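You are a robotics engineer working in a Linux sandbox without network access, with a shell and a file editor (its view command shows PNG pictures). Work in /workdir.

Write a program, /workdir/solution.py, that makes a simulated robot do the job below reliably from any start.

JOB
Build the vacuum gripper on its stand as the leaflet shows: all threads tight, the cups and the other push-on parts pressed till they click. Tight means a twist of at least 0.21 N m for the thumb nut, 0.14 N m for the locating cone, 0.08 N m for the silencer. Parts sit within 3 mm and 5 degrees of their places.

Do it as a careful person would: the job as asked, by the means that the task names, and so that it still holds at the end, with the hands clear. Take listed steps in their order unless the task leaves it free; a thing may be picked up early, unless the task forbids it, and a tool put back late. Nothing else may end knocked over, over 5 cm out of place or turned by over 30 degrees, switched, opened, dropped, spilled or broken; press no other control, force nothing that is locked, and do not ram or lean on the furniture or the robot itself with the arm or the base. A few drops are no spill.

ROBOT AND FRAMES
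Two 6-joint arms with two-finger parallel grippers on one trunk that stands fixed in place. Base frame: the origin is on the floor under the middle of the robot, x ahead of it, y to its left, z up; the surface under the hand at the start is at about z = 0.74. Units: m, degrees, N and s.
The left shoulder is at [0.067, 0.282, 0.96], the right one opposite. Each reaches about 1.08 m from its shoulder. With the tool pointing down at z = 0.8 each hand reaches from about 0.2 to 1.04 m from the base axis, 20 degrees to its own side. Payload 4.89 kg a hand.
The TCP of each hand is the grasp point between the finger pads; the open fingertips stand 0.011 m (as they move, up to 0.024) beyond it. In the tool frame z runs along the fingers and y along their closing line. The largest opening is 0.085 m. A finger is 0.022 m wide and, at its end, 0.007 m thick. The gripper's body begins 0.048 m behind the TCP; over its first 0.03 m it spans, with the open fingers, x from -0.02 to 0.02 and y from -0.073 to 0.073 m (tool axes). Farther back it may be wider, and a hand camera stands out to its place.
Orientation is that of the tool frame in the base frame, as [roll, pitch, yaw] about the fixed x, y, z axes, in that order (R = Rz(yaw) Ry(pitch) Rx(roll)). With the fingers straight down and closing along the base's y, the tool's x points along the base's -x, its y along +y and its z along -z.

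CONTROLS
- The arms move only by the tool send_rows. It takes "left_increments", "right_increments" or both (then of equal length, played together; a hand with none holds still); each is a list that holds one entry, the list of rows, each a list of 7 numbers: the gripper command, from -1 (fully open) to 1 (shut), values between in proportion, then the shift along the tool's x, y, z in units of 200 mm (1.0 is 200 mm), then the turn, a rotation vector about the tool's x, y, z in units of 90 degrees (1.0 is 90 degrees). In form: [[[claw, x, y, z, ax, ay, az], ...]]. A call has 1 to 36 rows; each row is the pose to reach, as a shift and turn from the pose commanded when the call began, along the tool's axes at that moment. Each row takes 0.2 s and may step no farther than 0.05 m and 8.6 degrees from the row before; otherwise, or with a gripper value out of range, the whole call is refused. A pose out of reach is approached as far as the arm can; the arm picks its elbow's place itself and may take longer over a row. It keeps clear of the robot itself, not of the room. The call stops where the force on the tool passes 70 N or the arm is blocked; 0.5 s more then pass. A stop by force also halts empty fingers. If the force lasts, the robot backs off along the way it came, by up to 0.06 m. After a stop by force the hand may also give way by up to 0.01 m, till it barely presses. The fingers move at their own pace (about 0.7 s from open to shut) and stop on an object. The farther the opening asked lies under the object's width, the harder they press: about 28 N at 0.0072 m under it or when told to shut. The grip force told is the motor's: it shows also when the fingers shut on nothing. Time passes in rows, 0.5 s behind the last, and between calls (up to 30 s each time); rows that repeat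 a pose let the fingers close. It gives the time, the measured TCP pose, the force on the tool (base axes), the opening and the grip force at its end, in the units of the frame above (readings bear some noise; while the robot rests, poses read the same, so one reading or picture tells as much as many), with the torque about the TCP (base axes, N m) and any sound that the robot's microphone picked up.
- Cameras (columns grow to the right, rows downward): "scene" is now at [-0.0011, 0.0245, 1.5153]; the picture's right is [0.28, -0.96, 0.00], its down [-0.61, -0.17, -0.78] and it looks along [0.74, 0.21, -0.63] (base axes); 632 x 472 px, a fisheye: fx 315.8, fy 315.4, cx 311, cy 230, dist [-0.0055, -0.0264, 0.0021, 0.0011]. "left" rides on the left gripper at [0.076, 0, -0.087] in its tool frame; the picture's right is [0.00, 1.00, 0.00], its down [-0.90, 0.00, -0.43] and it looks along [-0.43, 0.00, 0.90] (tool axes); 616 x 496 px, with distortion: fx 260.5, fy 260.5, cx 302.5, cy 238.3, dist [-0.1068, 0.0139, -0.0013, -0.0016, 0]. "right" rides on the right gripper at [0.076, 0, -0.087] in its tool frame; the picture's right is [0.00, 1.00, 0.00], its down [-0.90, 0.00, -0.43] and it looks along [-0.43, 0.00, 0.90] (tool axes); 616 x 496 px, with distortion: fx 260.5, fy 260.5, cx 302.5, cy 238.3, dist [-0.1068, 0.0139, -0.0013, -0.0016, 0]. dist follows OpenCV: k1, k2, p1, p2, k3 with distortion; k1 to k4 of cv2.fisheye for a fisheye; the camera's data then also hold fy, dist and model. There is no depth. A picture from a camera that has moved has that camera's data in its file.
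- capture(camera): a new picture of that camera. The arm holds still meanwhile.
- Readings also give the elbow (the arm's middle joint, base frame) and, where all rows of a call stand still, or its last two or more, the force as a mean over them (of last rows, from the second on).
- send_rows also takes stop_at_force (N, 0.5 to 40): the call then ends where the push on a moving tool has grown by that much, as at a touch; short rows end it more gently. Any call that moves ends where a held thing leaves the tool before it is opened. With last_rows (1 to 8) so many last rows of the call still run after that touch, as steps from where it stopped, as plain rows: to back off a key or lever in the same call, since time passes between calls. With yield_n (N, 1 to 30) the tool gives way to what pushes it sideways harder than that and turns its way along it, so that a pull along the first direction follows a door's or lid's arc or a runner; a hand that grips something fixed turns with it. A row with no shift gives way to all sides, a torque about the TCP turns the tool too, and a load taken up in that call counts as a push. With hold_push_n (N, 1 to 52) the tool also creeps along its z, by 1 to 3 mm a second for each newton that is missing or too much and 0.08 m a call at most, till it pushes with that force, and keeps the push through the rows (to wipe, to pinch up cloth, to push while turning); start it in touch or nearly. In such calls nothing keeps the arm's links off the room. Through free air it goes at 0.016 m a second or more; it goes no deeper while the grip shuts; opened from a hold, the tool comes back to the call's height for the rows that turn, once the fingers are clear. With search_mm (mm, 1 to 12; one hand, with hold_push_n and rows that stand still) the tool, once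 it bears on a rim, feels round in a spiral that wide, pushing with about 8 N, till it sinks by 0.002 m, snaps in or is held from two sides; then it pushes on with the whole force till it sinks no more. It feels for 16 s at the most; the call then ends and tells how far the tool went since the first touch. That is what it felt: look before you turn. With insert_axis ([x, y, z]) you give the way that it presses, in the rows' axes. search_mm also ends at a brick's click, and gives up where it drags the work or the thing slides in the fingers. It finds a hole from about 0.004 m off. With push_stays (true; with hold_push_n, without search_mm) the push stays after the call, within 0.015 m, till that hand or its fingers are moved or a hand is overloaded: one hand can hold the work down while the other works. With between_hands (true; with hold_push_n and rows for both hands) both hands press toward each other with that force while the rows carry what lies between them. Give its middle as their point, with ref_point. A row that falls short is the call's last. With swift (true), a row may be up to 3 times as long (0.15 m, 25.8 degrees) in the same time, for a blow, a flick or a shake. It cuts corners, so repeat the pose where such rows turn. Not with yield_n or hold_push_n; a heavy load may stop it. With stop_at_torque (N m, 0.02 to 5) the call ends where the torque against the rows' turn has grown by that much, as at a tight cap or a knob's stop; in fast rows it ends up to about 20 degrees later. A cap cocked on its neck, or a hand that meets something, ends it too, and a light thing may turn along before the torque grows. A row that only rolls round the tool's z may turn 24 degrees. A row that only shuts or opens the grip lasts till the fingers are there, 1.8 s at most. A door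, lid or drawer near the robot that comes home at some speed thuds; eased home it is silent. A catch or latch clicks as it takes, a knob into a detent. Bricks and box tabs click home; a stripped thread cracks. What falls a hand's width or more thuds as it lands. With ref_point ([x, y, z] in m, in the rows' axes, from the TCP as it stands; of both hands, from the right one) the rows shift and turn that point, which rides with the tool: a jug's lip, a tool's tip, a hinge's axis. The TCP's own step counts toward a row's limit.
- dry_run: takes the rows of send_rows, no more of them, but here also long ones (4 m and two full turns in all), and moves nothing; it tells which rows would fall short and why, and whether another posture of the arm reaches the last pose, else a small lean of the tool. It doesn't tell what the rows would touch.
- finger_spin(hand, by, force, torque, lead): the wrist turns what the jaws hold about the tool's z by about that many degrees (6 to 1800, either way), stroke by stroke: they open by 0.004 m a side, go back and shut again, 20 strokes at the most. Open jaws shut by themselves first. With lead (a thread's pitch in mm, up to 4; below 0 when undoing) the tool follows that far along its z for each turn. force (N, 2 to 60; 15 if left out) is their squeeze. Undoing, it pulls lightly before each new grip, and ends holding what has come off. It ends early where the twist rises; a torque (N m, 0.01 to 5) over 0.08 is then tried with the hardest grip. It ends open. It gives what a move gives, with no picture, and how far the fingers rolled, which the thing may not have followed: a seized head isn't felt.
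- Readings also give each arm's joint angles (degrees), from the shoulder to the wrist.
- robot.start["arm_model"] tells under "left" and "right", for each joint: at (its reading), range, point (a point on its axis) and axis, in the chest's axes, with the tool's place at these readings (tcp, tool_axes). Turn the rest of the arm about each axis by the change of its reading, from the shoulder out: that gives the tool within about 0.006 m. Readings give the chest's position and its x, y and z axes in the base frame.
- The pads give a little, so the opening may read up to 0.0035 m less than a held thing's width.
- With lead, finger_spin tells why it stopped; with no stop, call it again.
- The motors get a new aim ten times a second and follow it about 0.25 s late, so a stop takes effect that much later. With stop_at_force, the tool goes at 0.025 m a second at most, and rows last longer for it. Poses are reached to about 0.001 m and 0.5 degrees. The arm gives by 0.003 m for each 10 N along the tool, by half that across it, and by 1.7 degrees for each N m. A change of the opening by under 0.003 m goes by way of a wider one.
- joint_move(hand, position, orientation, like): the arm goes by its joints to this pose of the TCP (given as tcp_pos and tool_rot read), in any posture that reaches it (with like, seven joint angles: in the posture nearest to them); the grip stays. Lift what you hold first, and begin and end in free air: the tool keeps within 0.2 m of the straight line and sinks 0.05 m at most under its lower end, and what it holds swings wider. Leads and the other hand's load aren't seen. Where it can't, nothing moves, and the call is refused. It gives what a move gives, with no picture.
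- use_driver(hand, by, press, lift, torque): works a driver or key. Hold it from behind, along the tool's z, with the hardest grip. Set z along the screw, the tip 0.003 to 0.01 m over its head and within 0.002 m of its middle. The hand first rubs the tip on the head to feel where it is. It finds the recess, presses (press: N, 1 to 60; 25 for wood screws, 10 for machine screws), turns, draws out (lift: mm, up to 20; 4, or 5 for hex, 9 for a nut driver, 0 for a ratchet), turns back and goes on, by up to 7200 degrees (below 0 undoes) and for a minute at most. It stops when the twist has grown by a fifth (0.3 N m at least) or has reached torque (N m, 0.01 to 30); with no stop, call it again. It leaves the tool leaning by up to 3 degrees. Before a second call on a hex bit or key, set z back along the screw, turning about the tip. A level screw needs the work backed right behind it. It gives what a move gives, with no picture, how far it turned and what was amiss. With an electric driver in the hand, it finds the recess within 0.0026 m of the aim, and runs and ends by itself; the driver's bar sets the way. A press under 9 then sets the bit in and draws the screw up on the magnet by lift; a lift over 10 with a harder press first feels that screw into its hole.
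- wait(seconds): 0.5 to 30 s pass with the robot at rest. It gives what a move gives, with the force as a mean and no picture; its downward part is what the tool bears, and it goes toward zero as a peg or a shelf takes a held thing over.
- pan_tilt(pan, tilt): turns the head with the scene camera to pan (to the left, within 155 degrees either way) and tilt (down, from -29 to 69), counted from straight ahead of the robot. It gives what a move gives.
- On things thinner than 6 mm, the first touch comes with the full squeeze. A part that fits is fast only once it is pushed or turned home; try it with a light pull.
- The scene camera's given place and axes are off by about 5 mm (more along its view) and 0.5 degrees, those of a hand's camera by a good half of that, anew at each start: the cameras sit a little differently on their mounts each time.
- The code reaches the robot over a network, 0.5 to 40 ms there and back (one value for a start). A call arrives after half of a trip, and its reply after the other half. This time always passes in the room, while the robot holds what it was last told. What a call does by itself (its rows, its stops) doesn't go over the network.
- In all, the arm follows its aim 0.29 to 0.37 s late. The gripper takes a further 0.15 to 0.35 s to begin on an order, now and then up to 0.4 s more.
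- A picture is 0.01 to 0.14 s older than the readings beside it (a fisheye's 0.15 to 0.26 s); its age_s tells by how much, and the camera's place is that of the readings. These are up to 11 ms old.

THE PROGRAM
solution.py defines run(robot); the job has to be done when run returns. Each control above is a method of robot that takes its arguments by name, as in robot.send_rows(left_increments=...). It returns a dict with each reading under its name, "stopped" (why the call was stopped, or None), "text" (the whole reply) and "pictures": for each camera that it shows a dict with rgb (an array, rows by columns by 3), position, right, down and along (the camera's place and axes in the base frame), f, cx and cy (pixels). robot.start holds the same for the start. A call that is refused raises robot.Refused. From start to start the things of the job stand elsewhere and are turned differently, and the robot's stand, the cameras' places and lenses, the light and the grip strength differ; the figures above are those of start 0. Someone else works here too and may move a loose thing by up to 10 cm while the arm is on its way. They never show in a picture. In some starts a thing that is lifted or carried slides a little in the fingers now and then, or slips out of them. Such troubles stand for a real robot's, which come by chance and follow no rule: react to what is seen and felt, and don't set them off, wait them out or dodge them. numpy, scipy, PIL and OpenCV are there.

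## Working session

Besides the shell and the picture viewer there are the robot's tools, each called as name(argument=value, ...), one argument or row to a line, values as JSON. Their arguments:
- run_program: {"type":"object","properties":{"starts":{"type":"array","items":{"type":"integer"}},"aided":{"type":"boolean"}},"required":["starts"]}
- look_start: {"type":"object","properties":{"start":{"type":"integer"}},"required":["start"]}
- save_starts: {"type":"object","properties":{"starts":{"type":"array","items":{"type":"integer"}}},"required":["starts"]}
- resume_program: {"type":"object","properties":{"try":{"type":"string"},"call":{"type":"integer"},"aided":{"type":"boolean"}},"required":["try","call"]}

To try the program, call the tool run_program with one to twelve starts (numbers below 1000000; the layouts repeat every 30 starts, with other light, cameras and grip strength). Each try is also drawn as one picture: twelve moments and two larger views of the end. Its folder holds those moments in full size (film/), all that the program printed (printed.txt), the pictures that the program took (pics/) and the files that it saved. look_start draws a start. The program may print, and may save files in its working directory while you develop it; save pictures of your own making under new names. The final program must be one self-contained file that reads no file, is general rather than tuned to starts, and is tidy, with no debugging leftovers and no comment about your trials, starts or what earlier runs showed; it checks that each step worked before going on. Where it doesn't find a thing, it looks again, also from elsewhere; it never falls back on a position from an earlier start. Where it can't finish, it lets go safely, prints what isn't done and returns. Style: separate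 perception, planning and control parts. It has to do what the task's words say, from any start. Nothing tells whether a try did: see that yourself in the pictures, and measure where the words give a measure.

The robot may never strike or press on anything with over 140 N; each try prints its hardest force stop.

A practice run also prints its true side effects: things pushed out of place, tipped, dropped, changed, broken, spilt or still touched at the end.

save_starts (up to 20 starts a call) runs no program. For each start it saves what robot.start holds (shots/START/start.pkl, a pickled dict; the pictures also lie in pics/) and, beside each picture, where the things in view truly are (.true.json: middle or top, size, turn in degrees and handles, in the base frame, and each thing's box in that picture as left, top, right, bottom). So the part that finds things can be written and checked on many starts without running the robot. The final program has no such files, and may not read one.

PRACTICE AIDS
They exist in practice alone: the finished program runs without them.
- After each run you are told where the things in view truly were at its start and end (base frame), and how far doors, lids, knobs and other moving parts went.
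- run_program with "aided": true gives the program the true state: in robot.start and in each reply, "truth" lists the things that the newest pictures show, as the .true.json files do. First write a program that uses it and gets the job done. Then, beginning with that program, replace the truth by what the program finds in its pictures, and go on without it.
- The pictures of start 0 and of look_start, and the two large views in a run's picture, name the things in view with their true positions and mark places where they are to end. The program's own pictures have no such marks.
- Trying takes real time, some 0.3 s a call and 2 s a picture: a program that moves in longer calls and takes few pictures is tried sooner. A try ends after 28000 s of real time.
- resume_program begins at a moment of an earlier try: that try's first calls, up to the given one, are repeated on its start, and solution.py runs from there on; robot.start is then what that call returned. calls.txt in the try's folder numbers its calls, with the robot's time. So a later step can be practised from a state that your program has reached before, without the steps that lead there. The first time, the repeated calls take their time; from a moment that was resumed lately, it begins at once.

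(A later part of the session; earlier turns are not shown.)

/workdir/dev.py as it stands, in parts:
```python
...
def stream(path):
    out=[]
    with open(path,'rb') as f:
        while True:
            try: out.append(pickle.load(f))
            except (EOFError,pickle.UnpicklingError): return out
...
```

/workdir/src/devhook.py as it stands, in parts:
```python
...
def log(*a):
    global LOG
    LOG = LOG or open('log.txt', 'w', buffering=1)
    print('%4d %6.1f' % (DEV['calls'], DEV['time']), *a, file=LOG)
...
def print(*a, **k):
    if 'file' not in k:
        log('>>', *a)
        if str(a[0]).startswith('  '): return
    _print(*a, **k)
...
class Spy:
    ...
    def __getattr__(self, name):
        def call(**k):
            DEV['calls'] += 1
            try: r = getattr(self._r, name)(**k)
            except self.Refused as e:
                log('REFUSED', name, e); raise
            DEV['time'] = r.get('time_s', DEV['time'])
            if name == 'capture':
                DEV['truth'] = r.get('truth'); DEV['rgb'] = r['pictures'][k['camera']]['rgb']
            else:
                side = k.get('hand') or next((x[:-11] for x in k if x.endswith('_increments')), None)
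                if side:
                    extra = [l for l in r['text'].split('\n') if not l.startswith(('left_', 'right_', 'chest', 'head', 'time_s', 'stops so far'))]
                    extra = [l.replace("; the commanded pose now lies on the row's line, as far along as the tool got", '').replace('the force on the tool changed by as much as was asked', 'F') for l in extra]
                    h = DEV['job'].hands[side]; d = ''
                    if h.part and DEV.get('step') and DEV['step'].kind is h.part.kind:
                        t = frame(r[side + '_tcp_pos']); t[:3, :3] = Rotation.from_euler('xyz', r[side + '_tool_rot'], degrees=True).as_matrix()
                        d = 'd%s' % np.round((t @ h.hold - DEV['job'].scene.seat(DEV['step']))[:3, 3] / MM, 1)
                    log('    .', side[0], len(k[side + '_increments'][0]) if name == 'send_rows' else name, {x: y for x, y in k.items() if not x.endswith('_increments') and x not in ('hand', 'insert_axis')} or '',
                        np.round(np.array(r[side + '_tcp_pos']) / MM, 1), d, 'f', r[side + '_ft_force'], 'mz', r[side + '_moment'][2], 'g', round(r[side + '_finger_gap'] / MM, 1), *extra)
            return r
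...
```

View /workdir/runs/020_start60/film.png

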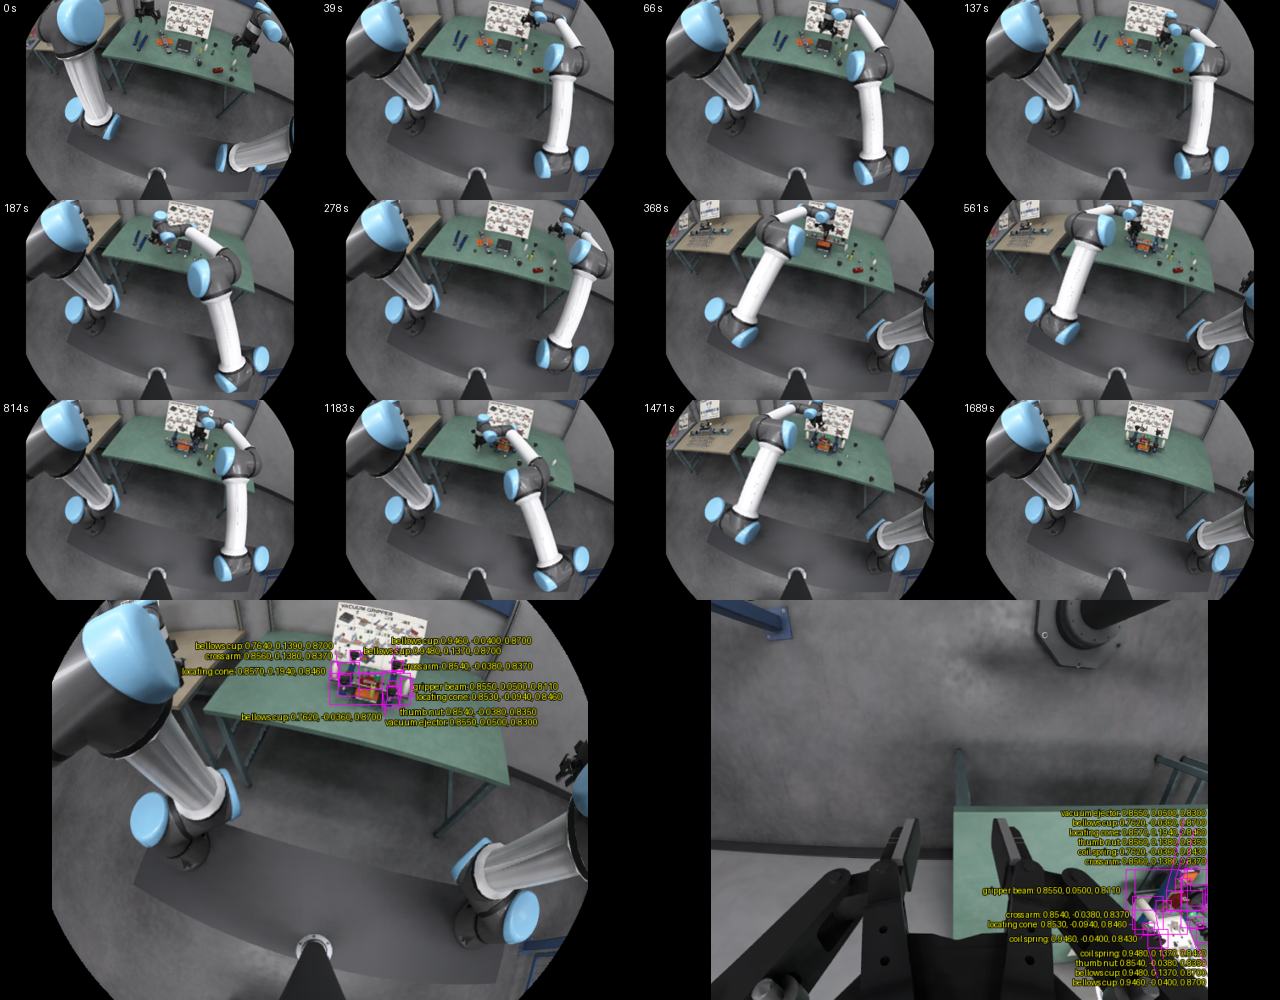

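```bash
cd /workdir; cat > lg.sh <<'E'
#!/bin/bash
# lg.sh RUN from to [grep]
awk -v a=$2 -v b=$3 '$1>=a && $1<=b' /workdir/runs/$1/log.txt | sed -E "s/ +/ /g; s/\{'stop_at_force': ([0-9.]+)\}/F\1/; s/\{'hold_push_n': ([0-9.]+)\}/P\1/; s/stopped in row ([0-9]+) \((left|right) hand\): /STOP\1 /; s/truth-belief/tb/g; s/Grip\(side=|pitch=|flipped=|lying=//g; s/\{'by.*\} //; s/the twist at the wrist rose to the torque asked for/TIGHT/; s/; the commanded pose is now the measured one//" | grep -E "${4:-.}" | cut -c1-${W:-190}
E
chmod +x lg.sh; ./lg.sh 020_start60 0 9999 'STEP|fasten|spin| P[0-9]|heard' | sed -E 's/ \[[0-9. -]+\] d/ d/' | head -120
```

```text
 65 95.1 STEP beam cpu 32
 83 155.3 STEP beam cpu 54
 98 198.2 STEP beam cpu 74
 144 281.7 STEP beam cpu 104
 159 330.5 STEP beam cpu 123
 175 374.9 fasten
 176 376.4 . l 4 P10 d[ 0.1 -0.4 0.4] f [-0.1, 1.9, 6.5] mz 0.03 g 36.1 left joints allow a turn about the tool's z of: [100.0, -250.0]
 180 381.0 STEP left cross arm cpu 139
 196 406.6 fasten
 201 411.8 STEP right cross arm cpu 141
 218 440.4 fasten
 222 444.8 STEP left thumb nut cpu 142
 238 469.9 . l 4 P4 d[-0.1 0.2 10.7] f [-2.3, 2.4, 3.1] mz -0.02 g 27.8 left joints allow a turn about the tool's z of: [320.0, -20.0]
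 246 477.9 . l 4 P4 d[ 1.2 -0.4 12.1] f [0.2, 0.2, 2.9] mz 0.0 g 27.8 left joints allow a turn about the tool's z of: [320.0, -20.0]
 249 481.5 fasten
 250 483.0 . l 4 P4 d[-1. 0.6 7.6] f [0.1, 0.3, 3.5] mz -0.05 g 27.8 left joints allow a turn about the tool's z of: [320.0, -20.0]
 251 485.9 . l 11 P4 d[ 1.3 -0.3 6.8] f [-1.2, 2.9, 1.3] mz 0.03 g 27.8 left joints allow a turn about the tool's z of: [170.0, -180.0]
 252 488.8 . l 11 P4 d[-1.2 -0.3 6.1] f [-1.3, 2.2, 1.8] mz 0.01 g 27.8 left joints allow a turn about the tool's z of: [10.0, -330.0]
 256 561.2 . l finger_spin [855.1 138.9 855.3] f [-1.0, -0.3, -0.3] mz 0.02 g 41.4 fingers rolled: 1080.0 strokes: 7
 257 631.4 . l finger_spin [855. 138.3 852.9] f [0.7, 0.7, -0.5] mz -0.03 g 41.4 fingers rolled: 802.0 strokes: 7 stopped: TIGHT
 260 633.5 STEP right thumb nut cpu 144
 276 663.1 fasten
 277 664.6 . r 4 P4 d[0.2 0. 7.6] f [-0.4, 0.3, 2.8] mz 0.0 g 27.7 right joints allow a turn about the tool's z of: [300.0, -40.0]
 278 667.3 . r 10 P4 d[ 0.2 -0.4 6.8] f [3.6, -1.2, 2.8] mz 0.06 g 27.7 right joints allow a turn about the tool's z of: [160.0, -180.0]
 279 670.0 . r 10 P4 d[ 0.1 -0.4 6.5] f [-1.1, -1.8, 3.0] mz 0.02 g 27.7 right joints allow a turn about the tool's z of: [10.0, -330.0]
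 283 742.3 . r finger_spin [854. -39. 854.4] f [-0.2, 0.1, 0.0] mz -0.01 g 41.6 fingers rolled: 1080.0 strokes: 7
 284 813.9 . r finger_spin [854.8 -37.8 851.5] f [-0.2, 0.3, -0.3] mz 0.03 g 41.6 fingers rolled: 815.0 strokes: 7 stopped: TIGHT
 287 816.0 STEP ejector cpu 146
 305 849.9 fasten
 306 851.4 . l 4 P5 d[-0.1 -0.3 0. ] f [1.6, 0.1, 2.5] mz -0.06 g 30.2 left joints allow a turn about the tool's z of: [280.0, -60.0] heard: snap
 310 854.8 STEP silencer cpu 148
 328 886.5 STEP silencer cpu 150
 347 922.5 . l 4 P4 d[ 0.4 -0.2 8.8] f [-1.5, 0.8, 4.0] mz 0.02 g 20.8 left joints allow a turn about the tool's z of: [320.0, -20.0]
 355 930.8 . l 4 P4 d[0.5 0.1 8.9] f [-1.6, 1.4, 3.1] mz -0.02 g 20.8 left joints allow a turn about the tool's z of: [320.0, -20.0]
 360 936.1 fasten
 361 937.6 . l 4 P4 d[-0.7 0.6 4.9] f [-0.2, 0.5, 3.6] mz -0.02 g 20.4 left joints allow a turn about the tool's z of: [320.0, -20.0]
 362 940.5 . l 11 P4 d[0.2 0.2 4.7] f [2.7, -3.2, 4.1] mz 0.01 g 20.4 left joints allow a turn about the tool's z of: [170.0, -180.0] heard: pop
 363 943.4 . l 11 P4 d[-0.2 0.6 4.1] f [-1.3, 1.8, 3.8] mz 0.05 g 20.4 left joints allow a turn about the tool's z of: [10.0, -330.0]
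 367 1007.0 . l finger_spin [855.1 75.5 872.4] f [0.2, 0.4, 0.3] mz 0.01 g 31.9 fingers rolled: 757.0 strokes: 7 stopped: TIGHT
 370 1009.2 STEP filter cpu 154
 388 1042.8 . r 10 F3.0 d[ 0.8 -0.2 1.2] f [-1.3, 1.3, -1.2] mz 0.0 g 25.7 right joints allow a turn about the tool's z of: [190.0, -160.0] heard: snap STOP10 F
 388 1042.8 fasten
 392 1046.2 STEP plug cpu 157
 408 1073.4 STEP plug cpu 161
 425 1106.3 . l 4 P4 d[-0.1 0. 7.4] f [-0.8, -0.6, 1.3] mz -0.01 g 21.0 left joints allow a turn about the tool's z of: [180.0, -160.0]
 425 1106.3 fasten
 426 1107.8 . l 4 P5 d[-0.1 0. 7.2] f [0.1, 0.9, 4.4] mz -0.03 g 21.0 left joints allow a turn about the tool's z of: [180.0, -160.0]
 427 1109.3 . l 4 P9 d[-0.3 0.1 5.9] f [-1.1, 1.2, 7.8] mz 0.03 g 21.0 left joints allow a turn about the tool's z of: [180.0, -160.0]
 428 1110.7 . l 4 P14 d[-0.4 -0.2 1.5] f [-1.9, 0.1, 8.8] mz 0.0 g 21.0 left joints allow a turn about the tool's z of: [180.0, -160.0] heard: snap
 432 1114.8 STEP sensor cpu 165
 453 1150.4 . r 4 P4 d[0.1 0.1 3.7] f [-0.4, 0.8, 0.0] mz 0.01 g 18.1 right joints allow a turn about the tool's z of: [170.0, -180.0]
 453 1150.4 fasten
 454 1151.9 . r 4 P5 d[-0.4 0.2 0.4] f [-2.6, -0.5, 5.3] mz 0.0 g 18.1 right joints allow a turn about the tool's z of: [170.0, -180.0] heard: snap
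 458 1156.0 STEP left cone cpu 169
 474 1186.2 STEP left cone cpu 171
 491 1219.7 fasten
 492 1221.2 . l 4 P4 d[0.5 0.2 4.3] f [-2.2, 3.5, 4.2] mz -0.04 g 24.1 left joints allow a turn about the tool's z of: [310.0, -30.0]
 493 1224.1 . l 11 P4 d[-1.3 0.1 3.6] f [0.8, -2.0, 2.6] mz 0.01 g 24.1 left joints allow a turn about the tool's z of: [160.0, -180.0]
 494 1227.0 . l 11 P4 d[0.1 0.1 3.2] f [-4.2, 0.2, 4.0] mz 0.01 g 24.1 left joints allow a turn about the tool's z of: [10.0, -330.0]
 498 1293.1 . l finger_spin [855.5 194.2 852.2] f [0.3, 0.1, -0.2] mz -0.02 g 35.8 fingers rolled: 771.0 strokes: 7 stopped: TIGHT
 501 1295.4 STEP right cone cpu 174
 517 1325.3 fasten
 518 1326.7 . r 4 P4 d[ 0.8 -0.6 4.2] f [-1.5, -1.4, 4.1] mz -0.04 g 23.6 right joints allow a turn about the tool's z of: [300.0, -50.0]
 519 1329.4 . r 10 P4 d[ 1.4 -0. 3.9] f [-3.2, -2.3, 3.3] mz 0.03 g 23.6 right joints allow a turn about the tool's z of: [150.0, -190.0]
 520 1332.1 . r 10 P4 d[ 0.9 -0.3 3.1] f [1.5, -0.6, 3.0] mz 0.04 g 23.6 right joints allow a turn about the tool's z of: [10.0, -330.0]
 524 1396.7 . r finger_spin [853.6 -94. 858.5] f [0.1, -0.4, 0.4] mz 0.05 g 35.7 fingers rolled: 776.0 strokes: 7 stopped: TIGHT
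 527 1399.0 STEP spring 1 on the left cross arm cpu 177
 544 1432.7 fasten
 550 1438.9 STEP spring 2 on the left cross arm cpu 180
 565 1466.7 fasten
 569 1470.7 STEP spring 1 on the right cross arm cpu 183
 587 1506.0 fasten
 591 1510.0 STEP spring 2 on the right cross arm cpu 187
 605 1536.9 fasten
 609 1541.1 STEP cup 1 on the left cross arm cpu 191
 628 1575.1 . l 4 P4 d[-0.1 0.1 4.8] f [-0.5, -0.3, -0.4] mz 0.04 g 35.6 left joints allow a turn about the tool's z of: [170.0, -170.0]
 628 1575.1 fasten
 629 1576.6 . l 4 P5 d[-0.5 0.2 1.3] f [-2.0, 1.0, 5.0] mz -0.03 g 35.6 left joints allow a turn about the tool's z of: [170.0, -170.0] heard: snap
 633 1580.4 STEP cup 2 on the left cross arm cpu 195
 648 1611.1 fasten
 649 1612.5 . r 4 P5 d[-0.3 -0.3 0.8] f [-0.5, -1.1, 4.9] mz 0.02 g 35.6 right joints allow a turn about the tool's z of: [180.0, -160.0] heard: snap
 653 1616.4 STEP cup 1 on the right cross arm cpu 199
 670 1642.3 fasten
 671 1643.8 . r 4 P5 d[-0.1 -0.1 0.7] f [-1.7, -3.7, 4.2] mz 0.02 g 35.9 right joints allow a turn about the tool's z of: [170.0, -170.0] heard: snap
 675 1647.6 STEP cup 2 on the right cross arm cpu 202
 691 1675.7 fasten
 692 1677.2 . r 4 P5 d[-0.5 -0.1 0.9] f [0.8, 0.7, 4.0] mz 0.0 g 35.7 right joints allow a turn about the tool's z of: [170.0, -170.0] heard: snap
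```

```bash
cd /workdir; sed -i 's|s/; the commanded pose is now the measured one//"|s/; the commanded pose is now the measured one//; s/(left\|right) joints allow a turn about the tool.s z of: \\[[^]]*\\]//; s/ \\[[0-9. -]+\\] d\\[/ d[/; s/, / /g"|' lg.sh; sed -i "s/'stops so far'))\]/'stops so far', 'left joints allow', 'right joints allow'))]/" src/devhook.py; ./lg.sh 020_start62 0 9999 'STEP|spin|heard|>>' | grep -v -E 'spring|STEP cup' | cut -c1-120 | head -70; ./lg.sh 020_start60 338 366
```

```text
 65 95.1 STEP beam cpu 28
 82 154.8 STEP beam cpu 51
 103 210.1 >> inspect beam ev 0.44 match 0.57 [-0.2 -0.1 0.5] [-0.1 0. 0. ]
 103 210.1 STEP left cross arm cpu 72
 124 242.8 >> inspect left cross arm ev 0.61 match 0.57 [-0.3 -0.2 0.6] [ 0.1 -0. 0.1]
 124 242.8 STEP right cross arm cpu 75
 145 277.9 >> inspect right cross arm ev 0.63 match 0.59 [-0. -0.2 1.2] [-0.1 0.2 -0.1]
 145 277.9 STEP left thumb nut cpu 78
 165 315.5 STEP left thumb nut cpu 80
 193 431.6 . l finger_spin [854.6 38.6 853.9] f [-1.2 -0.4 0.1] mz 0.01 g 41.5 fingers rolled: 1080.0 strokes: 7
 194 503.7 . l finger_spin [855.5 38.2 851.6] f [-1.4 -0.2 -0.3] mz -0.01 g 41.5 fingers rolled: 802.0 strokes: 7 stoppe
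 197 505.9 >> inspect left thumb nut ev 0.29 match 0.34 [ 0. -0. 1.] [-0.3 0.5 0. ]
 197 505.9 STEP right thumb nut cpu 83
 222 617.6 . r finger_spin [ 855.3 -137.8 854.4] f [-0.3 0.1 -0.3] mz -0.02 g 41.3 fingers rolled: 1080.0 strokes: 7
 223 689.5 . r finger_spin [ 854.9 -138.3 851.8] f [0.4 0.0 -0.3] mz 0.01 g 41.3 fingers rolled: 823.0 strokes: 7 stoppe
 226 691.6 >> inspect right thumb nut ev 0.33 match 0.35 [0. 0. 1.3] [-0.3 0.9 -0. ]
 226 691.6 STEP ejector cpu 85
 229 697.8 STEP ejector cpu 86
 388 878.2 >> Taking stock again because the ejector did not go on its pin.
 434 944.4 STEP ejector cpu 109
 453 994.4 . r 4 P9 d[0.2 0.5 1.5] f [-3.1 -0.5 6.1] mz 0.01 g 29.7  heard: snap
 457 998.7 >> inspect ejector ev 0.50 match 0.39 [-0.4 0. 1.2] [0.5 0. 0.2]
 457 998.7 STEP silencer cpu 126
 476 1029.3 . r 10 F3.0 d[-0.3 0.5 7.4] f [-1.3 0.6 -1.3] mz 0.01 g 20.8  heard: pop STOP5 F
 483 1102.4 . r finger_spin [854.3 -25.1 875.4] f [0.0 0.0 -0.1] mz -0.01 g 31.7 fingers rolled: 752.0 strokes: 7 stoppe
 486 1104.5 >> inspect silencer ev -0.05 match 0.39 [0. 0.1 2.4] [-0.5 -0. 0. ]
 486 1104.5 STEP filter cpu 129
 507 1138.5 . r 4 P9 d[-0. 0.4 0.9] f [3.8 -1.5 7.1] mz 0.0 g 25.9  heard: snap
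 511 1143.4 >> inspect filter ev 0.42 match 0.54 [-0.1 0.2 3.1] [-0.4 -0.4 -0. ]
 511 1143.4 STEP plug cpu 132
 530 1174.4 . r 4 P14 d[-0.5 -0.3 0.8] f [1.1 -1.0 8.0] mz -0.03 g 20.9  heard: snap
 534 1178.6 >> inspect plug ev 0.14 match 0.38 [ 0. -0.1 0. ] [-0.3 0.1 -0. ]
 534 1178.6 STEP sensor cpu 135
 553 1212.8 . r 4 P5 d[-0.1 -0.2 0.2] f [-3.7 0.7 2.8] mz -0.01 g 17.5  heard: snap
 557 1216.8 >> inspect sensor ev 0.31 match 0.69 [-0. -0.1 1.4] [ 0. -0.4 -0. ]
 557 1216.8 STEP left cone cpu 140
 574 1248.8 STEP left cone cpu 141
 603 1359.3 . l finger_spin [856.9 94.3 858.4] f [0.7 -0.2 0.3] mz 0.0 g 35.8 fingers rolled: 751.0 strokes: 7 stopped: 
 606 1361.6 >> inspect left cone ev 0.44 match 0.70 [-0.2 -0.3 0.3] [-0.1 0.2 -0. ]
 606 1361.6 STEP right cone cpu 143
 633 1469.7 . r finger_spin [ 853.8 -193.8 857.7] f [0.4 -0.8 -0.4] mz -0.02 g 35.1 fingers rolled: 772.0 strokes: 7 sto
 636 1472.0 >> inspect right cone ev 0.42 match 0.61 [0.1 0.4 0.9] [ 0.3 0.1 -0. ]
 736 1648.5 . l 9 F3.0 d[0.2 0.1 0.9] f [0.3 1.0 -0.6] mz -0.02 g 35.6  heard: snap STOP9 F
 740 1651.9 >> inspect cup 1 on the left cross arm ev 0.08 match 0.53 [-0.1 0.2 1.2] [-0.3 -0.1 -0. ]
 759 1686.1 . r 4 P5 d[-0. 0. 0.6] f [-3.6 -4.7 3.2] mz 0.01 g 35.2  heard: snap
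 763 1689.9 >> inspect cup 2 on the left cross arm ev 0.58 match 0.48 [ 0.1 -0. 0.7] [-0.1 -0.8 0. ]
 779 1718.3 . r 9 F3.0 d[ 0.1 -0. 0.6] f [-0.3 1.6 -0.5] mz 0.05 g 36.2  heard: snap STOP9 F
 783 1722.2 >> inspect cup 1 on the right cross arm ev 0.14 match 0.40 [ 0. -0.1 0.3] [-0.4 0.1 -0. ]
 803 1755.2 . r 4 P5 d[0.6 0.2 0.4] f [0.6 -0.2 2.5] mz -0.03 g 36.0  heard: snap
 807 1759.1 >> inspect cup 2 on the right cross arm ev 0.34 match 0.60 [ 0.1 -0. 0.2] [ 0. -0.2 -0. ]
 810 1766.7 >> The gripper is built.
 338 906.4 . l 1 [ 722.7 -181.9 773.7] f [0.3 0.6 0.3] mz 0.02 g 20.8 
 338 906.4 mate
 339 911.2 . l 20 d[-49.6 -95.2 36.8] f [0.4 -0.4 0.9] mz -0.02 g 20.8 
 340 914.1 . l 11 d[ 0.2 1.8 29.9] f [-0.3 -0.5 -1.7] mz 0.01 g 20.8 
 342 915.1 load moved [-0.3 0.1 0. ] [-0.1 -0.5 0. ] | host tb [ 0.2 -0. ] foot 0 yaw -90.0/-90.5 tilt 0
 343 917.7 . l 5 F3.0 d[-0.9 -0. 13.3] f [-0.1 0.5 -0.3] mz 0.01 g 20.8 
 344 918.5 . l 1 d[-1. 0.1 12.1] f [-0.3 0.9 -0.1] mz -0.03 g 20.8 
 345 919.4 . l 1 d[ 0. 0.3 11.8] f [-0.6 0.4 -0.1] mz 0.0 g 20.8 
 346 921.0 . l 10 F3.0 d[ 0.3 -0.5 9.1] f [0.6 1.6 0.3] mz 0.0 g 20.8  STOP5 F
 347 922.5 . l 4 P4 d[ 0.4 -0.2 8.8] f [-1.5 0.8 4.0] mz 0.02 g 20.8 
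 348 923.4 . l 1 d[ 0.4 -0.2 9.6] f [0.0 -0.2 -0.1] mz -0.02 g 20.8 
 349 924.3 . l 1 d[ 1.3 -0.8 10.1] f [-0.6 0.7 1.5] mz 0.0 g 20.8 
 350 925.1 . l 1 d[ 0.8 0.4 10.8] f [0.2 0.0 -0.3] mz -0.01 g 20.8 
 351 926.0 . l 1 d[ 1.3 -0.7 12.1] f [-0.9 -0.8 0.2] mz 0.03 g 20.8 
 352 926.9 . l 1 d[ 1.8 0.8 11.7] f [0.4 -0.5 -0.2] mz -0.01 g 20.8 
 353 927.8 . l 1 d[ 1. 0.1 13. ] f [0.2 -0.2 -0.9] mz 0.03 g 20.8 
 354 929.3 . l 10 F3.0 d[0.9 0.1 9.3] f [-0.6 0.2 0.5] mz 0.01 g 20.8  STOP5 F
 355 930.8 . l 4 P4 d[0.5 0.1 8.9] f [-1.6 1.4 3.1] mz -0.02 g 20.8 
 356 931.6 . l 1 d[ 1.3 0.3 10.2] f [-0.7 -0.6 0.1] mz -0.02 g 20.8 
 357 932.5 . l 1 d[-0.9 -0.5 11.5] f [-0.5 0.8 -0.6] mz 0.01 g 20.8 
 358 933.4 . l 1 d[-1.9 -0.6 11.5] f [-0.3 0.2 -0.3] mz 0.01 g 20.8 
 359 934.3 . l 1 d[-0.9 -0.2 11.5] f [0.2 -0.5 0.6] mz 0.07 g 20.8 
 360 936.1 . l 10 F3.0 d[-0.7 0.6 4.9] f [-1.2 -0.1 -0.3] mz 0.02 g 20.8  STOP7 F
 360 936.1 fasten
 361 937.6 . l 4 P4 d[-0.7 0.6 4.9] f [-0.2 0.5 3.6] mz -0.02 g 20.4 
 362 940.5 . l 11 P4 d[0.2 0.2 4.7] f [2.7 -3.2 4.1] mz 0.01 g 20.4  heard: pop
 363 943.4 . l 11 P4 d[-0.2 0.6 4.1] f [-1.3 1.8 3.8] mz 0.05 g 20.4 
 364 944.7 . l 1 [853.5 75.9 873.8] f [0.1 -0.7 -0.1] mz -0.01 g 29.7 
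 365 946.6 . l 6 [853.4 75.9 873.4] f [0.6 -0.1 -0.8] mz 0.02 g 29.7 
 366 948.5 . l 6 [853.6 76.2 873.4] f [0.5 -0.4 0.1] mz -0.01 g 29.7 
```

```bash
cd /workdir; python - <<'E'
from dev import *
for run in ('020_start60','020_start62'):
    L=stream('runs/'+run+'/looks.pkl'); last=None
    for l in L:
        for t in l['truth']:
            if t['name']=='vacuum ejector':
                s=(t['centre'],t['yaw'],t['tilt'],t['foot_top_z'])
                if s!=last: print(run[-2:],l['call'],l['tag'],s)
                last=s
E
./lg.sh 020_start62 226 275; ./lg.sh 020_start62 434 478
```

```text
60 4 survey ([0.696, -0.247, 0.759], 118.0, 0, [0.74, 0.778])
60 300 mate ([0.854, 0.051, 0.859], -90.0, 2, [0.84, 0.879])
60 310 inspect ([0.855, 0.05, 0.83], -90.0, 0, [0.811, 0.849])
60 370 inspect ([0.855, 0.05, 0.831], -90.0, 0, [0.812, 0.85])
60 392 inspect ([0.855, 0.05, 0.83], -90.0, 0, [0.811, 0.849])
62 4 survey ([0.853, -0.43, 0.759], -69.0, 0, [0.74, 0.778])
62 239 mate ([0.854, -0.045, 0.86], -90.0, 0, [0.841, 0.879])
62 291 mate ([0.855, -0.044, 0.858], -90.0, 0, [0.839, 0.877])
62 343 mate ([0.856, -0.045, 0.856], -90.0, 0, [0.837, 0.876])
62 391 lower ([0.853, -0.43, 0.836], -69.0, 0, [0.817, 0.855])
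62 400 survey ([0.853, -0.43, 0.759], -69.0, 0, [0.74, 0.778])
62 444 mate ([0.855, -0.05, 0.859], -90.0, 0, [0.84, 0.878])
62 457 inspect ([0.855, -0.05, 0.83], -90.0, 0, [0.811, 0.849])
62 486 inspect ([0.855, -0.05, 0.831], -90.0, 0, [0.812, 0.85])
62 511 inspect ([0.855, -0.049, 0.831], -91.0, 0, [0.812, 0.85])
 226 691.6 >> inspect right thumb nut ev 0.33 match 0.35 [0. 0. 1.3] [-0.3 0.9 -0. ]
 226 691.6 built right thumb nut tb [ 0. -0.1] foot 0 yaw 81.0/-149.6 tilt 0
 226 691.6 STEP ejector cpu 85
 226 691.6 take ejector [ 853. -430. 740.] tilt 0 'right' 0 False False) cost 0.3 to ejector
 227 696.8 . r 17 [ 852.2 -429.3 843.5] f [0.5 0.5 0.6] mz -0.02 g 38.9 
 229 697.8 STEP ejector cpu 86
 229 697.8 take ejector [ 855. -436. 740.] tilt 0 'right' 0 False False) cost 0.3 to ejector
 230 711.0 . r 2 [ 855.2 -435.3 843.1] f [0.7 -0.5 -0.2] mz -0.03 g 38.9 
 233 713.0 . r 1 [ 855.6 -434.5 807.1] f [0.9 -1.0 -0.5] mz 0.0 g 38.9 
 234 715.3 . r 8 F4 [ 855.4 -435.1 770.7] f [-0.2 -0.4 -0.6] mz 0.01 g 38.9 
 234 715.3 close moved [-0.4 1.3 0. ] tb [-1.9 4.5] foot -0 yaw -69.0/-68.4 tilt 0
 235 716.6 . r 1 [ 855.3 -435.1 770.9] f [0.4 -0.4 -0.3] mz -0.04 g 30.0 
 235 716.6 mate
 236 721.7 . r 20 d[-0.6 1.2 30.2] f [0.6 0.5 -1.5] mz -0.04 g 30.0 
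 237 722.6 . r 1 d[-0.7 0.2 30.7] f [0.1 -0.3 -2.0] mz 0.02 g 30.0 
 239 723.6 load moved [0. 0. 1.1] [ 0. -0. -0.1] tb [-0.5 4.7] foot -1 yaw -90.0/-90.1 tilt 0 | host tb [-0.3 0.1] foot 0 yaw -90.0/-90.0 tilt 0
 240 725.9 . r 5 F3.0 d[-0.1 -1.7 13.3] f [-0.4 -0.8 -2.6] mz -0.02 g 30.0 
 241 726.8 . r 1 d[ 0.5 -1.7 11.7] f [-0.2 -0.9 -1.3] mz 0.02 g 30.0 
 242 727.7 . r 1 d[-0.1 -0.4 11.9] f [0.8 -1.2 -2.2] mz 0.01 g 30.0 
 243 728.6 . r 1 d[-0.1 -0.3 12.2] f [0.4 0.6 -1.5] mz 0.01 g 30.0 
 244 729.5 . r 1 d[-0.1 0.8 12.3] f [1.2 0.8 -1.7] mz 0.03 g 30.0 
 245 730.3 . r 1 d[-0. 0.7 11.9] f [0.1 0.1 -1.1] mz 0.02 g 30.0 
 246 731.5 . r 10 F3.0 d[-0.1 0.5 11.7] f [-0.2 -0.6 -1.6] mz -0.01 g 30.0  STOP3 F
 247 733.0 . r 4 P4 d[-0.2 0.1 11.6] f [-1.0 0.5 3.3] mz -0.01 g 30.0 
 248 733.8 . r 1 d[-0.2 -0. 11.7] f [0.8 -0.1 -1.6] mz 0.0 g 30.0 
 249 734.7 . r 1 d[ 0.9 -0.2 11.6] f [-1.7 -0.9 2.7] mz -0.01 g 30.0 
 250 735.6 . r 1 d[ 2. 0.2 11.5] f [-0.8 -0.4 1.8] mz 0.04 g 30.0 
 251 736.5 . r 1 d[ 1.5 0.2 11.5] f [1.8 -1.0 2.4] mz -0.01 g 30.0 
 252 737.4 . r 1 d[ 0.5 -0.1 11.8] f [-0.2 -0.2 1.3] mz 0.01 g 30.0 
 253 738.3 . r 1 d[ 0.6 -0.1 11.9] f [-1.6 -0.5 0.2] mz 0.0 g 30.0 
 254 739.5 . r 10 F3.0 d[ 0.7 -0.1 11.8] f [0.9 0.4 0.8] mz 0.0 g 30.0  STOP3 F
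 255 741.0 . r 4 P4 d[ 0.7 -0.1 11.8] f [0.1 0.1 2.5] mz 0.01 g 30.0 
 256 741.9 . r 1 d[ 0.5 -0.1 11.9] f [0.5 -0.9 -1.4] mz -0.01 g 30.0 
 257 742.8 . r 1 d[-0.4 -0.1 11.7] f [1.1 -0.4 2.2] mz 0.06 g 30.0 
 258 743.7 . r 1 d[-1. 0.1 11.5] f [1.9 -1.8 2.3] mz 0.01 g 30.0 
 259 744.8 . r 10 F3.0 d[-1. 0.1 11.5] f [1.3 -0.4 1.7] mz 0.04 g 30.0  STOP3 F
 260 746.3 . r 4 P4 d[-1. 0.1 11.5] f [0.4 -0.3 2.6] mz 0.04 g 30.0 
 261 747.2 . r 1 d[-1.3 -0.2 12.8] f [0.2 0.6 -1.8] mz 0.0 g 30.0 
 262 748.1 . r 1 d[ 1.3 1.7 12.3] f [0.0 0.7 -2.5] mz 0.01 g 30.0 
 263 749.0 . r 1 d[-0. 1.8 11.9] f [0.1 0.3 -0.9] mz 0.01 g 30.0 
 264 749.9 . r 1 d[-0.2 0.8 11.5] f [0.0 0.7 0.0] mz 0.0 g 30.0 
 265 750.8 . r 1 d[ 1.7 0.7 11.8] f [-0.7 0.6 -1.2] mz -0.01 g 30.0 
 266 751.7 . r 1 d[ 0.9 0.7 11.7] f [0.2 0.7 0.8] mz 0.01 g 30.0 
 267 752.9 . r 10 F3.0 d[ 0.9 0.6 11.7] f [0.1 0.8 1.2] mz -0.03 g 30.0  STOP3 F
 268 754.4 . r 4 P4 d[ 1.4 0.6 11.7] f [0.7 -0.6 3.0] mz 0.05 g 30.0 
 269 755.3 . r 1 d[ 1. 0.5 12.9] f [0.4 0.9 -1.9] mz -0.01 g 30.0 
 270 756.2 . r 1 d[-0.3 -0.8 11.8] f [-0.1 0.4 -0.7] mz 0.04 g 30.0 
 271 757.3 . r 10 F3.0 d[-0.4 -0.9 11.7] f [-0.2 0.7 0.3] mz 0.02 g 30.0  STOP3 F
 272 758.8 . r 4 P4 d[-0.4 -0.9 11.7] f [0.7 0.2 1.7] mz -0.02 g 30.0 
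 273 759.7 . r 1 d[-0.7 -0.9 11.7] f [-0.2 -0.3 -2.3] mz 0.01 g 30.0 
 274 760.6 . r 1 d[-1.1 1.1 11.7] f [1.3 -0.2 1.6] mz 0.05 g 30.0 
 275 761.5 . r 1 d[-1.2 2. 11.5] f [-1.8 -0.9 1.5] mz -0.02 g 30.0 
 434 944.4 surveyed; lacking [] stand [854.2 -50. ] -89.8 []
 434 944.4 STEP ejector cpu 109
 434 944.4 take ejector [ 853. -431. 740.] tilt 0 'right' 0 False False) cost 0.3 to ejector
 435 968.8 . r 12 [ 852.3 -431.1 844. ] f [-1.1 0.1 0.3] mz -0.03 g 39.2 
 438 971.0 . r 1 [ 852.6 -429.9 808.7] f [0.6 0.0 -0.1] mz 0.02 g 39.2 
 439 973.3 . r 8 F4 [ 853.8 -430.3 771.2] f [0.8 0.3 0.7] mz -0.01 g 39.2 
 439 973.3 close moved [0. 0.3 0. ] tb [0.2 0.2] foot 0 yaw -69.0/-68.4 tilt 0
 440 974.8 . r 1 [ 853.9 -430.3 771.3] f [0.5 0.0 0.5] mz 0.01 g 29.7 
 440 974.8 mate
 441 979.6 . r 20 d[ 0.9 0.2 30.3] f [0.3 -0.3 -3.1] mz -0.02 g 29.7 
 442 980.5 . r 1 d[-0.1 0.3 29.7] f [-0.6 -0.7 -1.4] mz 0.03 g 29.7 
 444 981.5 load moved [0. 0.3 0.7] [-0. 0.2 -0.1] tb [-0.2 -0.3] foot -1 yaw -90.0/-89.7 tilt 0 | host tb [-0.2 0.2] foot 0 yaw -90.0/-89.9 tilt 0
 445 984.2 . r 5 F3.0 d[-0.2 -0.7 11.7] f [0.9 -0.9 -2.2] mz -0.05 g 29.7 
 446 985.1 . r 1 d[-0.4 -0.6 10.9] f [0.3 -0.8 -1.6] mz -0.01 g 29.7 
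 447 986.0 . r 1 d[-1.2 -0.6 11.3] f [0.7 0.1 -1.6] mz 0.01 g 29.7 
 448 986.9 . r 1 d[-0.2 0.6 11.6] f [0.3 -0.1 -1.5] mz -0.01 g 29.7 
 449 987.8 . r 1 d[-0.1 -0.5 12.2] f [0.6 0.9 -2.0] mz 0.03 g 29.7 
 450 988.7 . r 1 d[ 0. -0.3 12.1] f [-0.3 0.3 -1.5] mz 0.0 g 29.7 
 451 991.4 . r 10 F3.0 d[0.2 0.1 2.7] f [0.1 0.2 -1.6] mz -0.01 g 29.7  STOP10 F
 451 991.4 fasten
 452 992.9 . r 4 P5 d[0. 0.3 2. ] f [-0.5 -0.5 3.1] mz -0.03 g 29.7 
 453 994.4 . r 4 P9 d[0.2 0.5 1.5] f [-3.1 -0.5 6.1] mz 0.01 g 29.7  heard: snap
 454 996.5 . r 1 [855.4 -50.5 842.6] f [-0.6 -0.2 0.1] mz -0.04 g 39.8 
 455 997.6 . r 2 [854.9 -50.6 872.6] f [0.3 -0.7 -0.7] mz 0.0 g 39.8 
 455 997.6 inspect
 457 998.7 >> inspect ejector ev 0.50 match 0.39 [-0.4 0. 1.2] [0.5 0. 0.2]
 457 998.7 built ejector tb [0.2 0.4] foot 0 yaw -90.0/-89.5 tilt 0
 457 998.7 STEP silencer cpu 126
 457 998.7 take silencer [ 713. -321. 740.] tilt 0 'right' 0 False False) cost 0.4 to silencer
 458 1004.5 . r 18 [ 713.3 -318.7 840.5] f [0.1 -0.1 0.1] mz 0.0 g 29.5 
 461 1006.8 . r 1 [ 714.7 -317.8 807.1] f [0.5 0.2 0.2] mz 0.01 g 29.5 
 462 1007.6 . r 1 [ 713.1 -318.7 809.1] f [0.0 0.3 0.1] mz -0.01 g 29.5 
 463 1008.5 . r 1 [ 713.2 -320.5 810.1] f [0.1 0.3 -0.6] mz -0.02 g 29.5 
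 464 1010.8 . r 8 F4 [ 712.9 -322.2 775.4] f [0.1 0.0 0.6] mz -0.02 g 29.5 
 464 1010.8 close moved [ 0.5 0.7 -0. ] tb [-0.3 0.1] foot -0 yaw -164.0/-0.6 tilt 0
 465 1012.1 . r 1 [ 711.6 -322.1 775.6] f [-0.6 0.4 0.8] mz -0.02 g 20.8 
 465 1012.1 mate
 466 1017.0 . r 20 d[ -51.4 -106.9 37. ] f [-1.0 -0.6 0.1] mz -0.04 g 20.8 
 467 1019.8 . r 11 d[ 0.5 -0.9 30.1] f [-0.2 0.3 -0.1] mz 0.03 g 20.8 
 469 1020.9 load moved [-0.5 0. -0.2] [ 0. -0.7 -0. ] tb [0.1 0.4] foot 0 yaw 5.0/168.7 tilt 0 | host tb [-0. 0.2] foot 0 yaw -90.0/-89.6 tilt 0
 470 1023.2 . r 5 F3.0 d[-1.2 -0.5 12.7] f [0.6 -0.2 0.2] mz 0.0 g 20.8 
 471 1024.1 . r 1 d[-0.2 -0.7 11.8] f [0.3 0.1 -0.2] mz 0.03 g 20.8 
 472 1025.0 . r 1 d[-0.6 -0.4 12.1] f [-0.2 0.1 -0.3] mz 0.0 g 20.8 
 473 1025.9 . r 1 d[-0.5 -0.3 12.1] f [-0.3 0.6 -0.6] mz -0.01 g 20.8 
 474 1026.8 . r 1 d[ 0.6 0.7 12.1] f [-0.1 0.7 -0.1] mz 0.04 g 20.8 
 475 1027.7 . r 1 d[ 0.6 0.6 12.2] f [0.0 0.7 -0.4] mz -0.01 g 20.8 
 476 1029.3 . r 10 F3.0 d[-0.3 0.5 7.4] f [-1.3 0.6 -1.3] mz 0.01 g 20.8  heard: pop STOP5 F
 476 1029.3 fasten
 477 1030.8 . r 4 P4 d[0. 0.3 4.5] f [-0.5 -0.8 3.5] mz 0.02 g 20.8 
 478 1033.7 . r 11 P4 d[1.9 0.3 4.1] f [-6.9 0.7 2.4] mz 0.0 g 20.8 
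```

```bash
cd /workdir; ./lg.sh 020_start67 60 400 | grep -vE '^ ?[0-9]+ [0-9.]+ \. [lr] [0-9]+ \[.* g 8[45]' | cut -c1-230 | head -90
```

```text
 65 92.8 surveyed; lacking [] stand [854.9 150. ] -89.9 []
 65 92.8 STEP beam cpu 27
 65 92.8 take ejector [840. -53. 740.] tilt 0 'right' -5 True False) cost 5.2 to [ 720. -180. 740.]
 67 131.7 . r 20 [843.3 -53.9 844. ] f [-0.4 0.1 0.7] mz -0.01 g 38.9 
 68 132.6 . r 1 [843.2 -53.8 843.8] f [0.3 -0.1 -0.1] mz 0.0 g 38.9 
 71 134.7 . r 1 [841.9 -53.2 808.5] f [0.4 -0.2 0.4] mz -0.01 g 38.9 
 72 137.0 . r 8 F4 [840.5 -53. 772.2] f [-0.1 -0.2 0.4] mz 0.01 g 38.9 
 72 137.0 close moved [-0.4 0. 0. ] tb [0.4 0.5] foot -0 yaw 168.0/167.9 tilt 0
 73 138.4 . r 1 [840.4 -53. 772.2] f [-1.8 -0.2 0.5] mz 0.01 g 30.1 
 73 138.4 lower
 74 142.6 . r 17 [ 719.2 -180.9 851.6] f [-0.8 0.3 -2.3] mz 0.01 g 30.1 
 76 143.6 load moved [-0.1 0.2 0.7] [ 0.1 0. -0.1] tb [-0.1 -0.2] foot -1 yaw 90.0/90.3 tilt 0 | host 
 77 147.5 . r 15 F4 [ 719.8 -180.1 779.8] f [-0.5 -0.1 -2.2] mz 0.0 g 30.1 
 78 149.6 . r 8 F3.0 [ 721. -181. 772.2] f [0.8 -0.1 0.4] mz -0.05 g 30.1  STOP8 F
 79 150.9 . r 1 [ 721. -181. 772.2] f [0.1 -0.3 -0.3] mz 0.02 g 39.7 
 80 151.9 . r 2 [ 720.6 -180. 808.4] f [-0.6 -0.8 -0.7] mz 0.02 g 39.7 
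 82 153.0 STEP beam cpu 50
 82 153.0 take spring [811. 12. 740.] tilt 0 'left' 0 False False) cost 4.9 to [700. 120. 740.]
 83 180.5 . r 17 [ 450.5 -601.4 1048.1] f [-0.8 -0.8 0.1] mz 0.0 g 39.7 
 84 185.1 . l 19 [812.2 9.7 843.8] f [-0.7 -0.1 0.0] mz 0.02 g 25.8 
 87 187.4 . l 2 [810.8 11.6 795. ] f [-0.1 0.9 -0.1] mz -0.01 g 25.8 
 88 189.3 . l 6 F4 [812.1 12.2 769.7] f [-0.3 0.3 0.1] mz -0.05 g 25.8 
 88 189.3 close moved [-0.6 -0.2 -0. ] tb [ 0.5 -0.2] foot 0 yaw 4.0/-18.8 tilt 0
 89 190.5 . l 1 [812.2 12.3 769.8] f [-1.0 1.1 1.5] mz 0.01 g 17.2 
 89 190.5 lower
 90 193.5 . l 11 [701.9 120. 850.5] f [0.4 -0.1 -0.3] mz 0.0 g 17.2 
 92 194.5 load moved [ 0.3 -0.1 -0.2] [ 0. -0.6 -0. ] tb [ 0.5 -0.2] foot 1 yaw 11.0/-12.1 tilt 0 | host 
 93 198.4 . l 15 F4 [701.4 119.4 779.2] f [-0.1 -1.1 -0.5] mz 0.0 g 17.2 
 94 200.6 . l 8 F3.0 [701.8 119.3 770.1] f [0.0 0.1 -0.8] mz 0.01 g 17.2  STOP8 F
 95 202.3 . l 1 [701.8 119.4 770.2] f [0.6 0.0 0.2] mz 0.03 g 26.9 
 96 203.4 . l 2 [701.3 119.4 795. ] f [-0.2 -0.7 0.1] mz 0.03 g 26.9 
 98 204.4 STEP beam cpu 74
 98 204.4 take spring [754. 70. 740.] tilt 0 'left' 0 False False) cost 5.0 to [960. 480. 740.]
 99 230.7 . l 8 [752. 70.8 843.7] f [1.1 0.6 0.1] mz -0.03 g 26.9 
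 102 233.0 . l 2 [753.8 70. 794.8] f [0.8 0.2 0.0] mz -0.03 g 26.9 
 103 234.9 . l 6 F4 [754. 70.3 769.6] f [-0.4 0.3 0.3] mz -0.02 g 26.9 
 103 234.9 close moved [ 0.5 0.9 -0. ] tb [-0. -0.7] foot 0 yaw -3.0/-4.9 tilt 0
 104 236.1 . l 1 [754. 70.3 769.6] f [-0.2 0.3 -0.3] mz -0.04 g 17.1 
 104 236.1 lower
 105 240.1 . l 20 [896.9 352.7 851. ] f [0.4 -0.8 1.5] mz 0.05 g 0.0  STOP17 the held thing left the tool
 105 240.1 >> Taking stock again because the spring has left the fingers.
 105 240.1 let_go
 106 241.8 . l 5 [896.8 353.2 947.7] f [-0.6 -0.2 0.3] mz 0.01 g 0.0 
 106 241.8 survey
 143 285.5 surveyed; lacking [] stand [854.8 149.8] -89.8 []
 143 285.5 STEP beam cpu 107
 143 285.5 take spring [854. 249. 740.] tilt 0 'left' 0 False False) cost 4.9 to [960. 480. 740.]
 145 321.8 . l 16 [853. 249.6 842.7] f [-0.5 0.9 -0.1] mz 0.0 g 26.5 
 148 324.1 . l 2 [851.7 249.7 793.9] f [-0.7 -0.1 0.3] mz 0.01 g 26.5 
 149 325.0 . l 1 [852.8 250.1 794.9] f [0.2 -0.1 -0.3] mz 0.0 g 26.5 
 150 326.8 . l 6 F4 [854.4 249.4 769.4] f [-1.0 -0.5 0.2] mz -0.02 g 26.5 
 150 326.8 close moved [-0.6 0.2 -0. ] tb [ 0.2 -0.6] foot 0 yaw 12.0/-76.0 tilt 0
 151 328.1 . l 1 [854.3 249.4 769.3] f [-0.2 1.0 0.1] mz 0.04 g 17.2 
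 151 328.1 lower
 152 332.2 . l 17 [959.9 478.9 849.6] f [0.2 0.0 -0.9] mz 0.01 g 17.2 
 154 333.2 load moved [-0. 0.1 0.5] [-0. -0.1 0. ] tb [0.3 0.2] foot -0 yaw 100.0/11.6 tilt 0 | host 
 155 337.1 . l 15 F4 [960.9 480.9 777.1] f [0.4 0.6 0.4] mz -0.01 g 17.2 
 156 339.2 . l 8 F3.0 [960.7 480.7 769.4] f [-0.7 0.6 1.4] mz 0.03 g 17.2  STOP8 F
 157 340.5 . l 1 [960.4 481.6 769.1] f [-0.1 0.9 0.7] mz 0.01 g 26.0 
 158 341.5 . l 2 [960.8 481.5 795.5] f [-0.2 -0.1 0.8] mz -0.03 g 26.0 
 160 342.6 STEP beam cpu 130
 160 342.6 take beam [839. 374. 740.] tilt 0 'left' 0 False False) cost 0.1 to beam
 161 362.6 . l 11 [838.1 373.4 841.2] f [0.6 0.0 -0.1] mz 0.0 g 44.6 
 164 364.8 . l 1 [838.6 374.4 820. ] f [-0.2 0.3 0.6] mz 0.04 g 44.6 
 165 367.4 . l 10 F4 [839. 374.5 774.1] f [0.6 0.6 -0.1] mz -0.04 g 44.6 
 165 367.4 close moved [ 0.1 0.2 -0. ] tb [0.4 0.4] foot 0 yaw 9.0/8.7 tilt 0
 166 369.5 . l 1 [839. 374.6 774.2] f [1.8 0.2 -0.2] mz -0.05 g 35.9 
 166 369.5 mate
 167 372.6 . l 20 d[ -8.5 103.6 33.8] f [-0.1 -0.5 0.1] mz 0.01 g 0.0  STOP13 the held thing left the tool
 167 372.6 >> Taking stock again because the beam has left the fingers.
 167 372.6 let_go
 168 374.3 . l 5 [846.6 254.2 950.8] f [0.4 -0.6 -0.1] mz -0.01 g 0.0 
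 168 374.3 survey
 205 418.6 surveyed; lacking [] stand [854.9 149.7] -89.9 []
 205 418.6 STEP beam cpu 153
 205 418.6 take beam [841. 325. 740.] tilt 0 'left' 0 False False) cost 0.1 to beam
 207 442.6 . l 15 [841.5 326.3 839.8] f [-0.7 0.4 -0.2] mz -0.02 g 45.1 
 210 445.6 . l 1 [842.2 325.5 817. ] f [0.0 0.0 0.1] mz 0.04 g 45.1 
 211 448.2 . l 10 F4 [841.5 326.4 771. ] f [-0.3 0.6 0.0] mz 0.02 g 45.1 
 211 448.2 close moved [-0.2 0.4 -0. ] tb [-0.2 0.3] foot 0 yaw -13.0/-13.3 tilt 0
 212 450.3 . l 1 [841.4 326.2 771. ] f [-1.4 0.8 1.8] mz 0.14 g 35.9 
 212 450.3 mate
 213 454.9 . l 17 d[ 1.3 0.4 32.8] f [-0.4 -0.7 -0.3] mz 0.03 g 0.0  STOP17 the held thing left the tool
 213 454.9 >> Taking stock again because the beam has left the fingers.
 213 454.9 let_go
 214 456.8 . l 6 [856.1 149.8 950.2] f [-1.4 0.1 -0.2] mz 0.0 g 0.0 
 214 456.8 survey
 327 617.5 surveyed; lacking ['beam'] stand [854.4 150. ] -89.9 []
 327 617.5 STEP beam cpu 191
 327 617.5 >> Stopping because no way was found to fit the beam.
```

```bash
cd /workdir; ./lg.sh 020_start65 100 400 | grep -vE '^ ?[0-9]+ [0-9.]+ \. [lr] [0-9]+ \[.* g 8[45]' | cut -c1-200 | tail -n 32; python - <<'E'
from dev import *
L=stream('runs/020_start60/looks.pkl')
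print({t['name']:t['size'] for l in L[:20] for t in l['truth']})
E
```

```text
 110 217.5 . l 1 d[ 0.5 0.4 26.6] f [-0.4 -1.0 -1.7] mz -0.03 g 26.1 
 111 218.4 . l 1 d[-0.7 0.4 27.9] f [0.6 0.0 -2.3] mz -0.01 g 26.1 
 112 219.3 . l 1 d[-0.7 0.4 27.9] f [0.5 0.6 -3.1] mz -0.02 g 26.1 
 113 220.2 . l 1 d[ 0.4 0.5 27.9] f [-0.3 -0.3 -2.0] mz -0.02 g 26.1 
 114 223.7 . l 15 F3.0 d[ 0.8 -0.4 8.9] f [0.5 2.0 -2.7] mz -0.01 g 26.1  STOP15 F
 114 223.7 fasten
 115 225.1 . l 3 F5 d[ 0.8 -0.3 6.8] f [-0.2 0.7 -2.4] mz 0.0 g 26.1 
 116 226.6 . l 1 [856.2 187. 844.5] f [-1.0 0.6 -0.1] mz 0.01 g 35.5 
 117 227.9 . l 3 [855.9 186.7 893.5] f [-0.5 0.0 -0.1] mz 0.01 g 35.5 
 117 227.9 inspect
 119 228.9 >> inspect left cross arm ev 0.59 match 0.57 [0.4 0.4 0.3] [ 0.4 -0.2 0.1]
 119 228.9 built left cross arm tb [0.4 0. ] foot 1 yaw -90.0/0.1 tilt 0
 119 228.9 STEP right cross arm cpu 77
 119 228.9 take cross arm [914. 586. 740.] tilt 0 'left' 5 False False) cost 0.4 to right cross arm
 120 234.2 . l 14 [912. 584.9 843.6] f [-0.2 -0.6 -0.2] mz 0.03 g 35.5 
 123 236.2 . l 1 [913.1 584.8 824.8] f [0.0 0.4 -0.2] mz -0.01 g 35.5 
 124 239.3 . l 12 F4 [913. 586.6 770.8] f [0.5 -1.2 0.5] mz -0.02 g 35.5 
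 124 239.3 close moved [-0.2 -0.2 -0. ] tb [-0.2 0.3] foot -0 yaw -88.0/2.2 tilt 0
 125 240.7 . l 1 [913.1 586.7 770.8] f [0.6 0.5 -0.1] mz 0.02 g 26.0 
 125 240.7 mate
 126 245.8 . l 20 d[ 16.1 175.9 66.6] f [-0.8 -0.9 0.0] mz 0.0 g 0.2  STOP20 the held thing left the tool
 126 245.8 >> Taking stock again because the cross arm has left the fingers.
 126 245.8 let_go
 127 247.1 . l 3 [871. 187.8 949.8] f [0.1 -0.9 0.1] mz -0.03 g 0.2 
 127 247.1 survey
 240 412.1 surveyed; lacking ['cross arm'] stand [854.4 100.2] -90.0 []
 240 412.1 STEP right cross arm cpu 111
 240 412.1 >> Stopping because no way was found to fit the right cross arm.
 240 412.1 finish
 240 412.1 let_go
 242 438.9 >> Not done: right cross arm left thumb nut right thumb nut ejector silencer filter plug sensor left cone right cone spring 1 on the left cross arm spring 2 on the left cross arm 
 242 438.9 END cpu 122 mem 264
{'gripper beam': [0.324, 0.13, 0.052], 'cross arm': [0.026, 0.216, 0.053], 'coil spring': [0.017, 0.017, 0.024], 'thumb nut': [0.028, 0.028, 0.02], 'locating cone': [0.024, 0.024, 0.07], 'bellows cup': [0.036, 0.036, 0.03], 'vacuum ejector': [0.08, 0.03, 0.038], 'silencer': [0.021, 0.021, 0.04], 'vacuum filter': [0.026, 0.026, 0.034], 'part sensor': [0.018, 0.018, 0.056], 'air coupling': [0.021, 0.021, 0.046]}
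```

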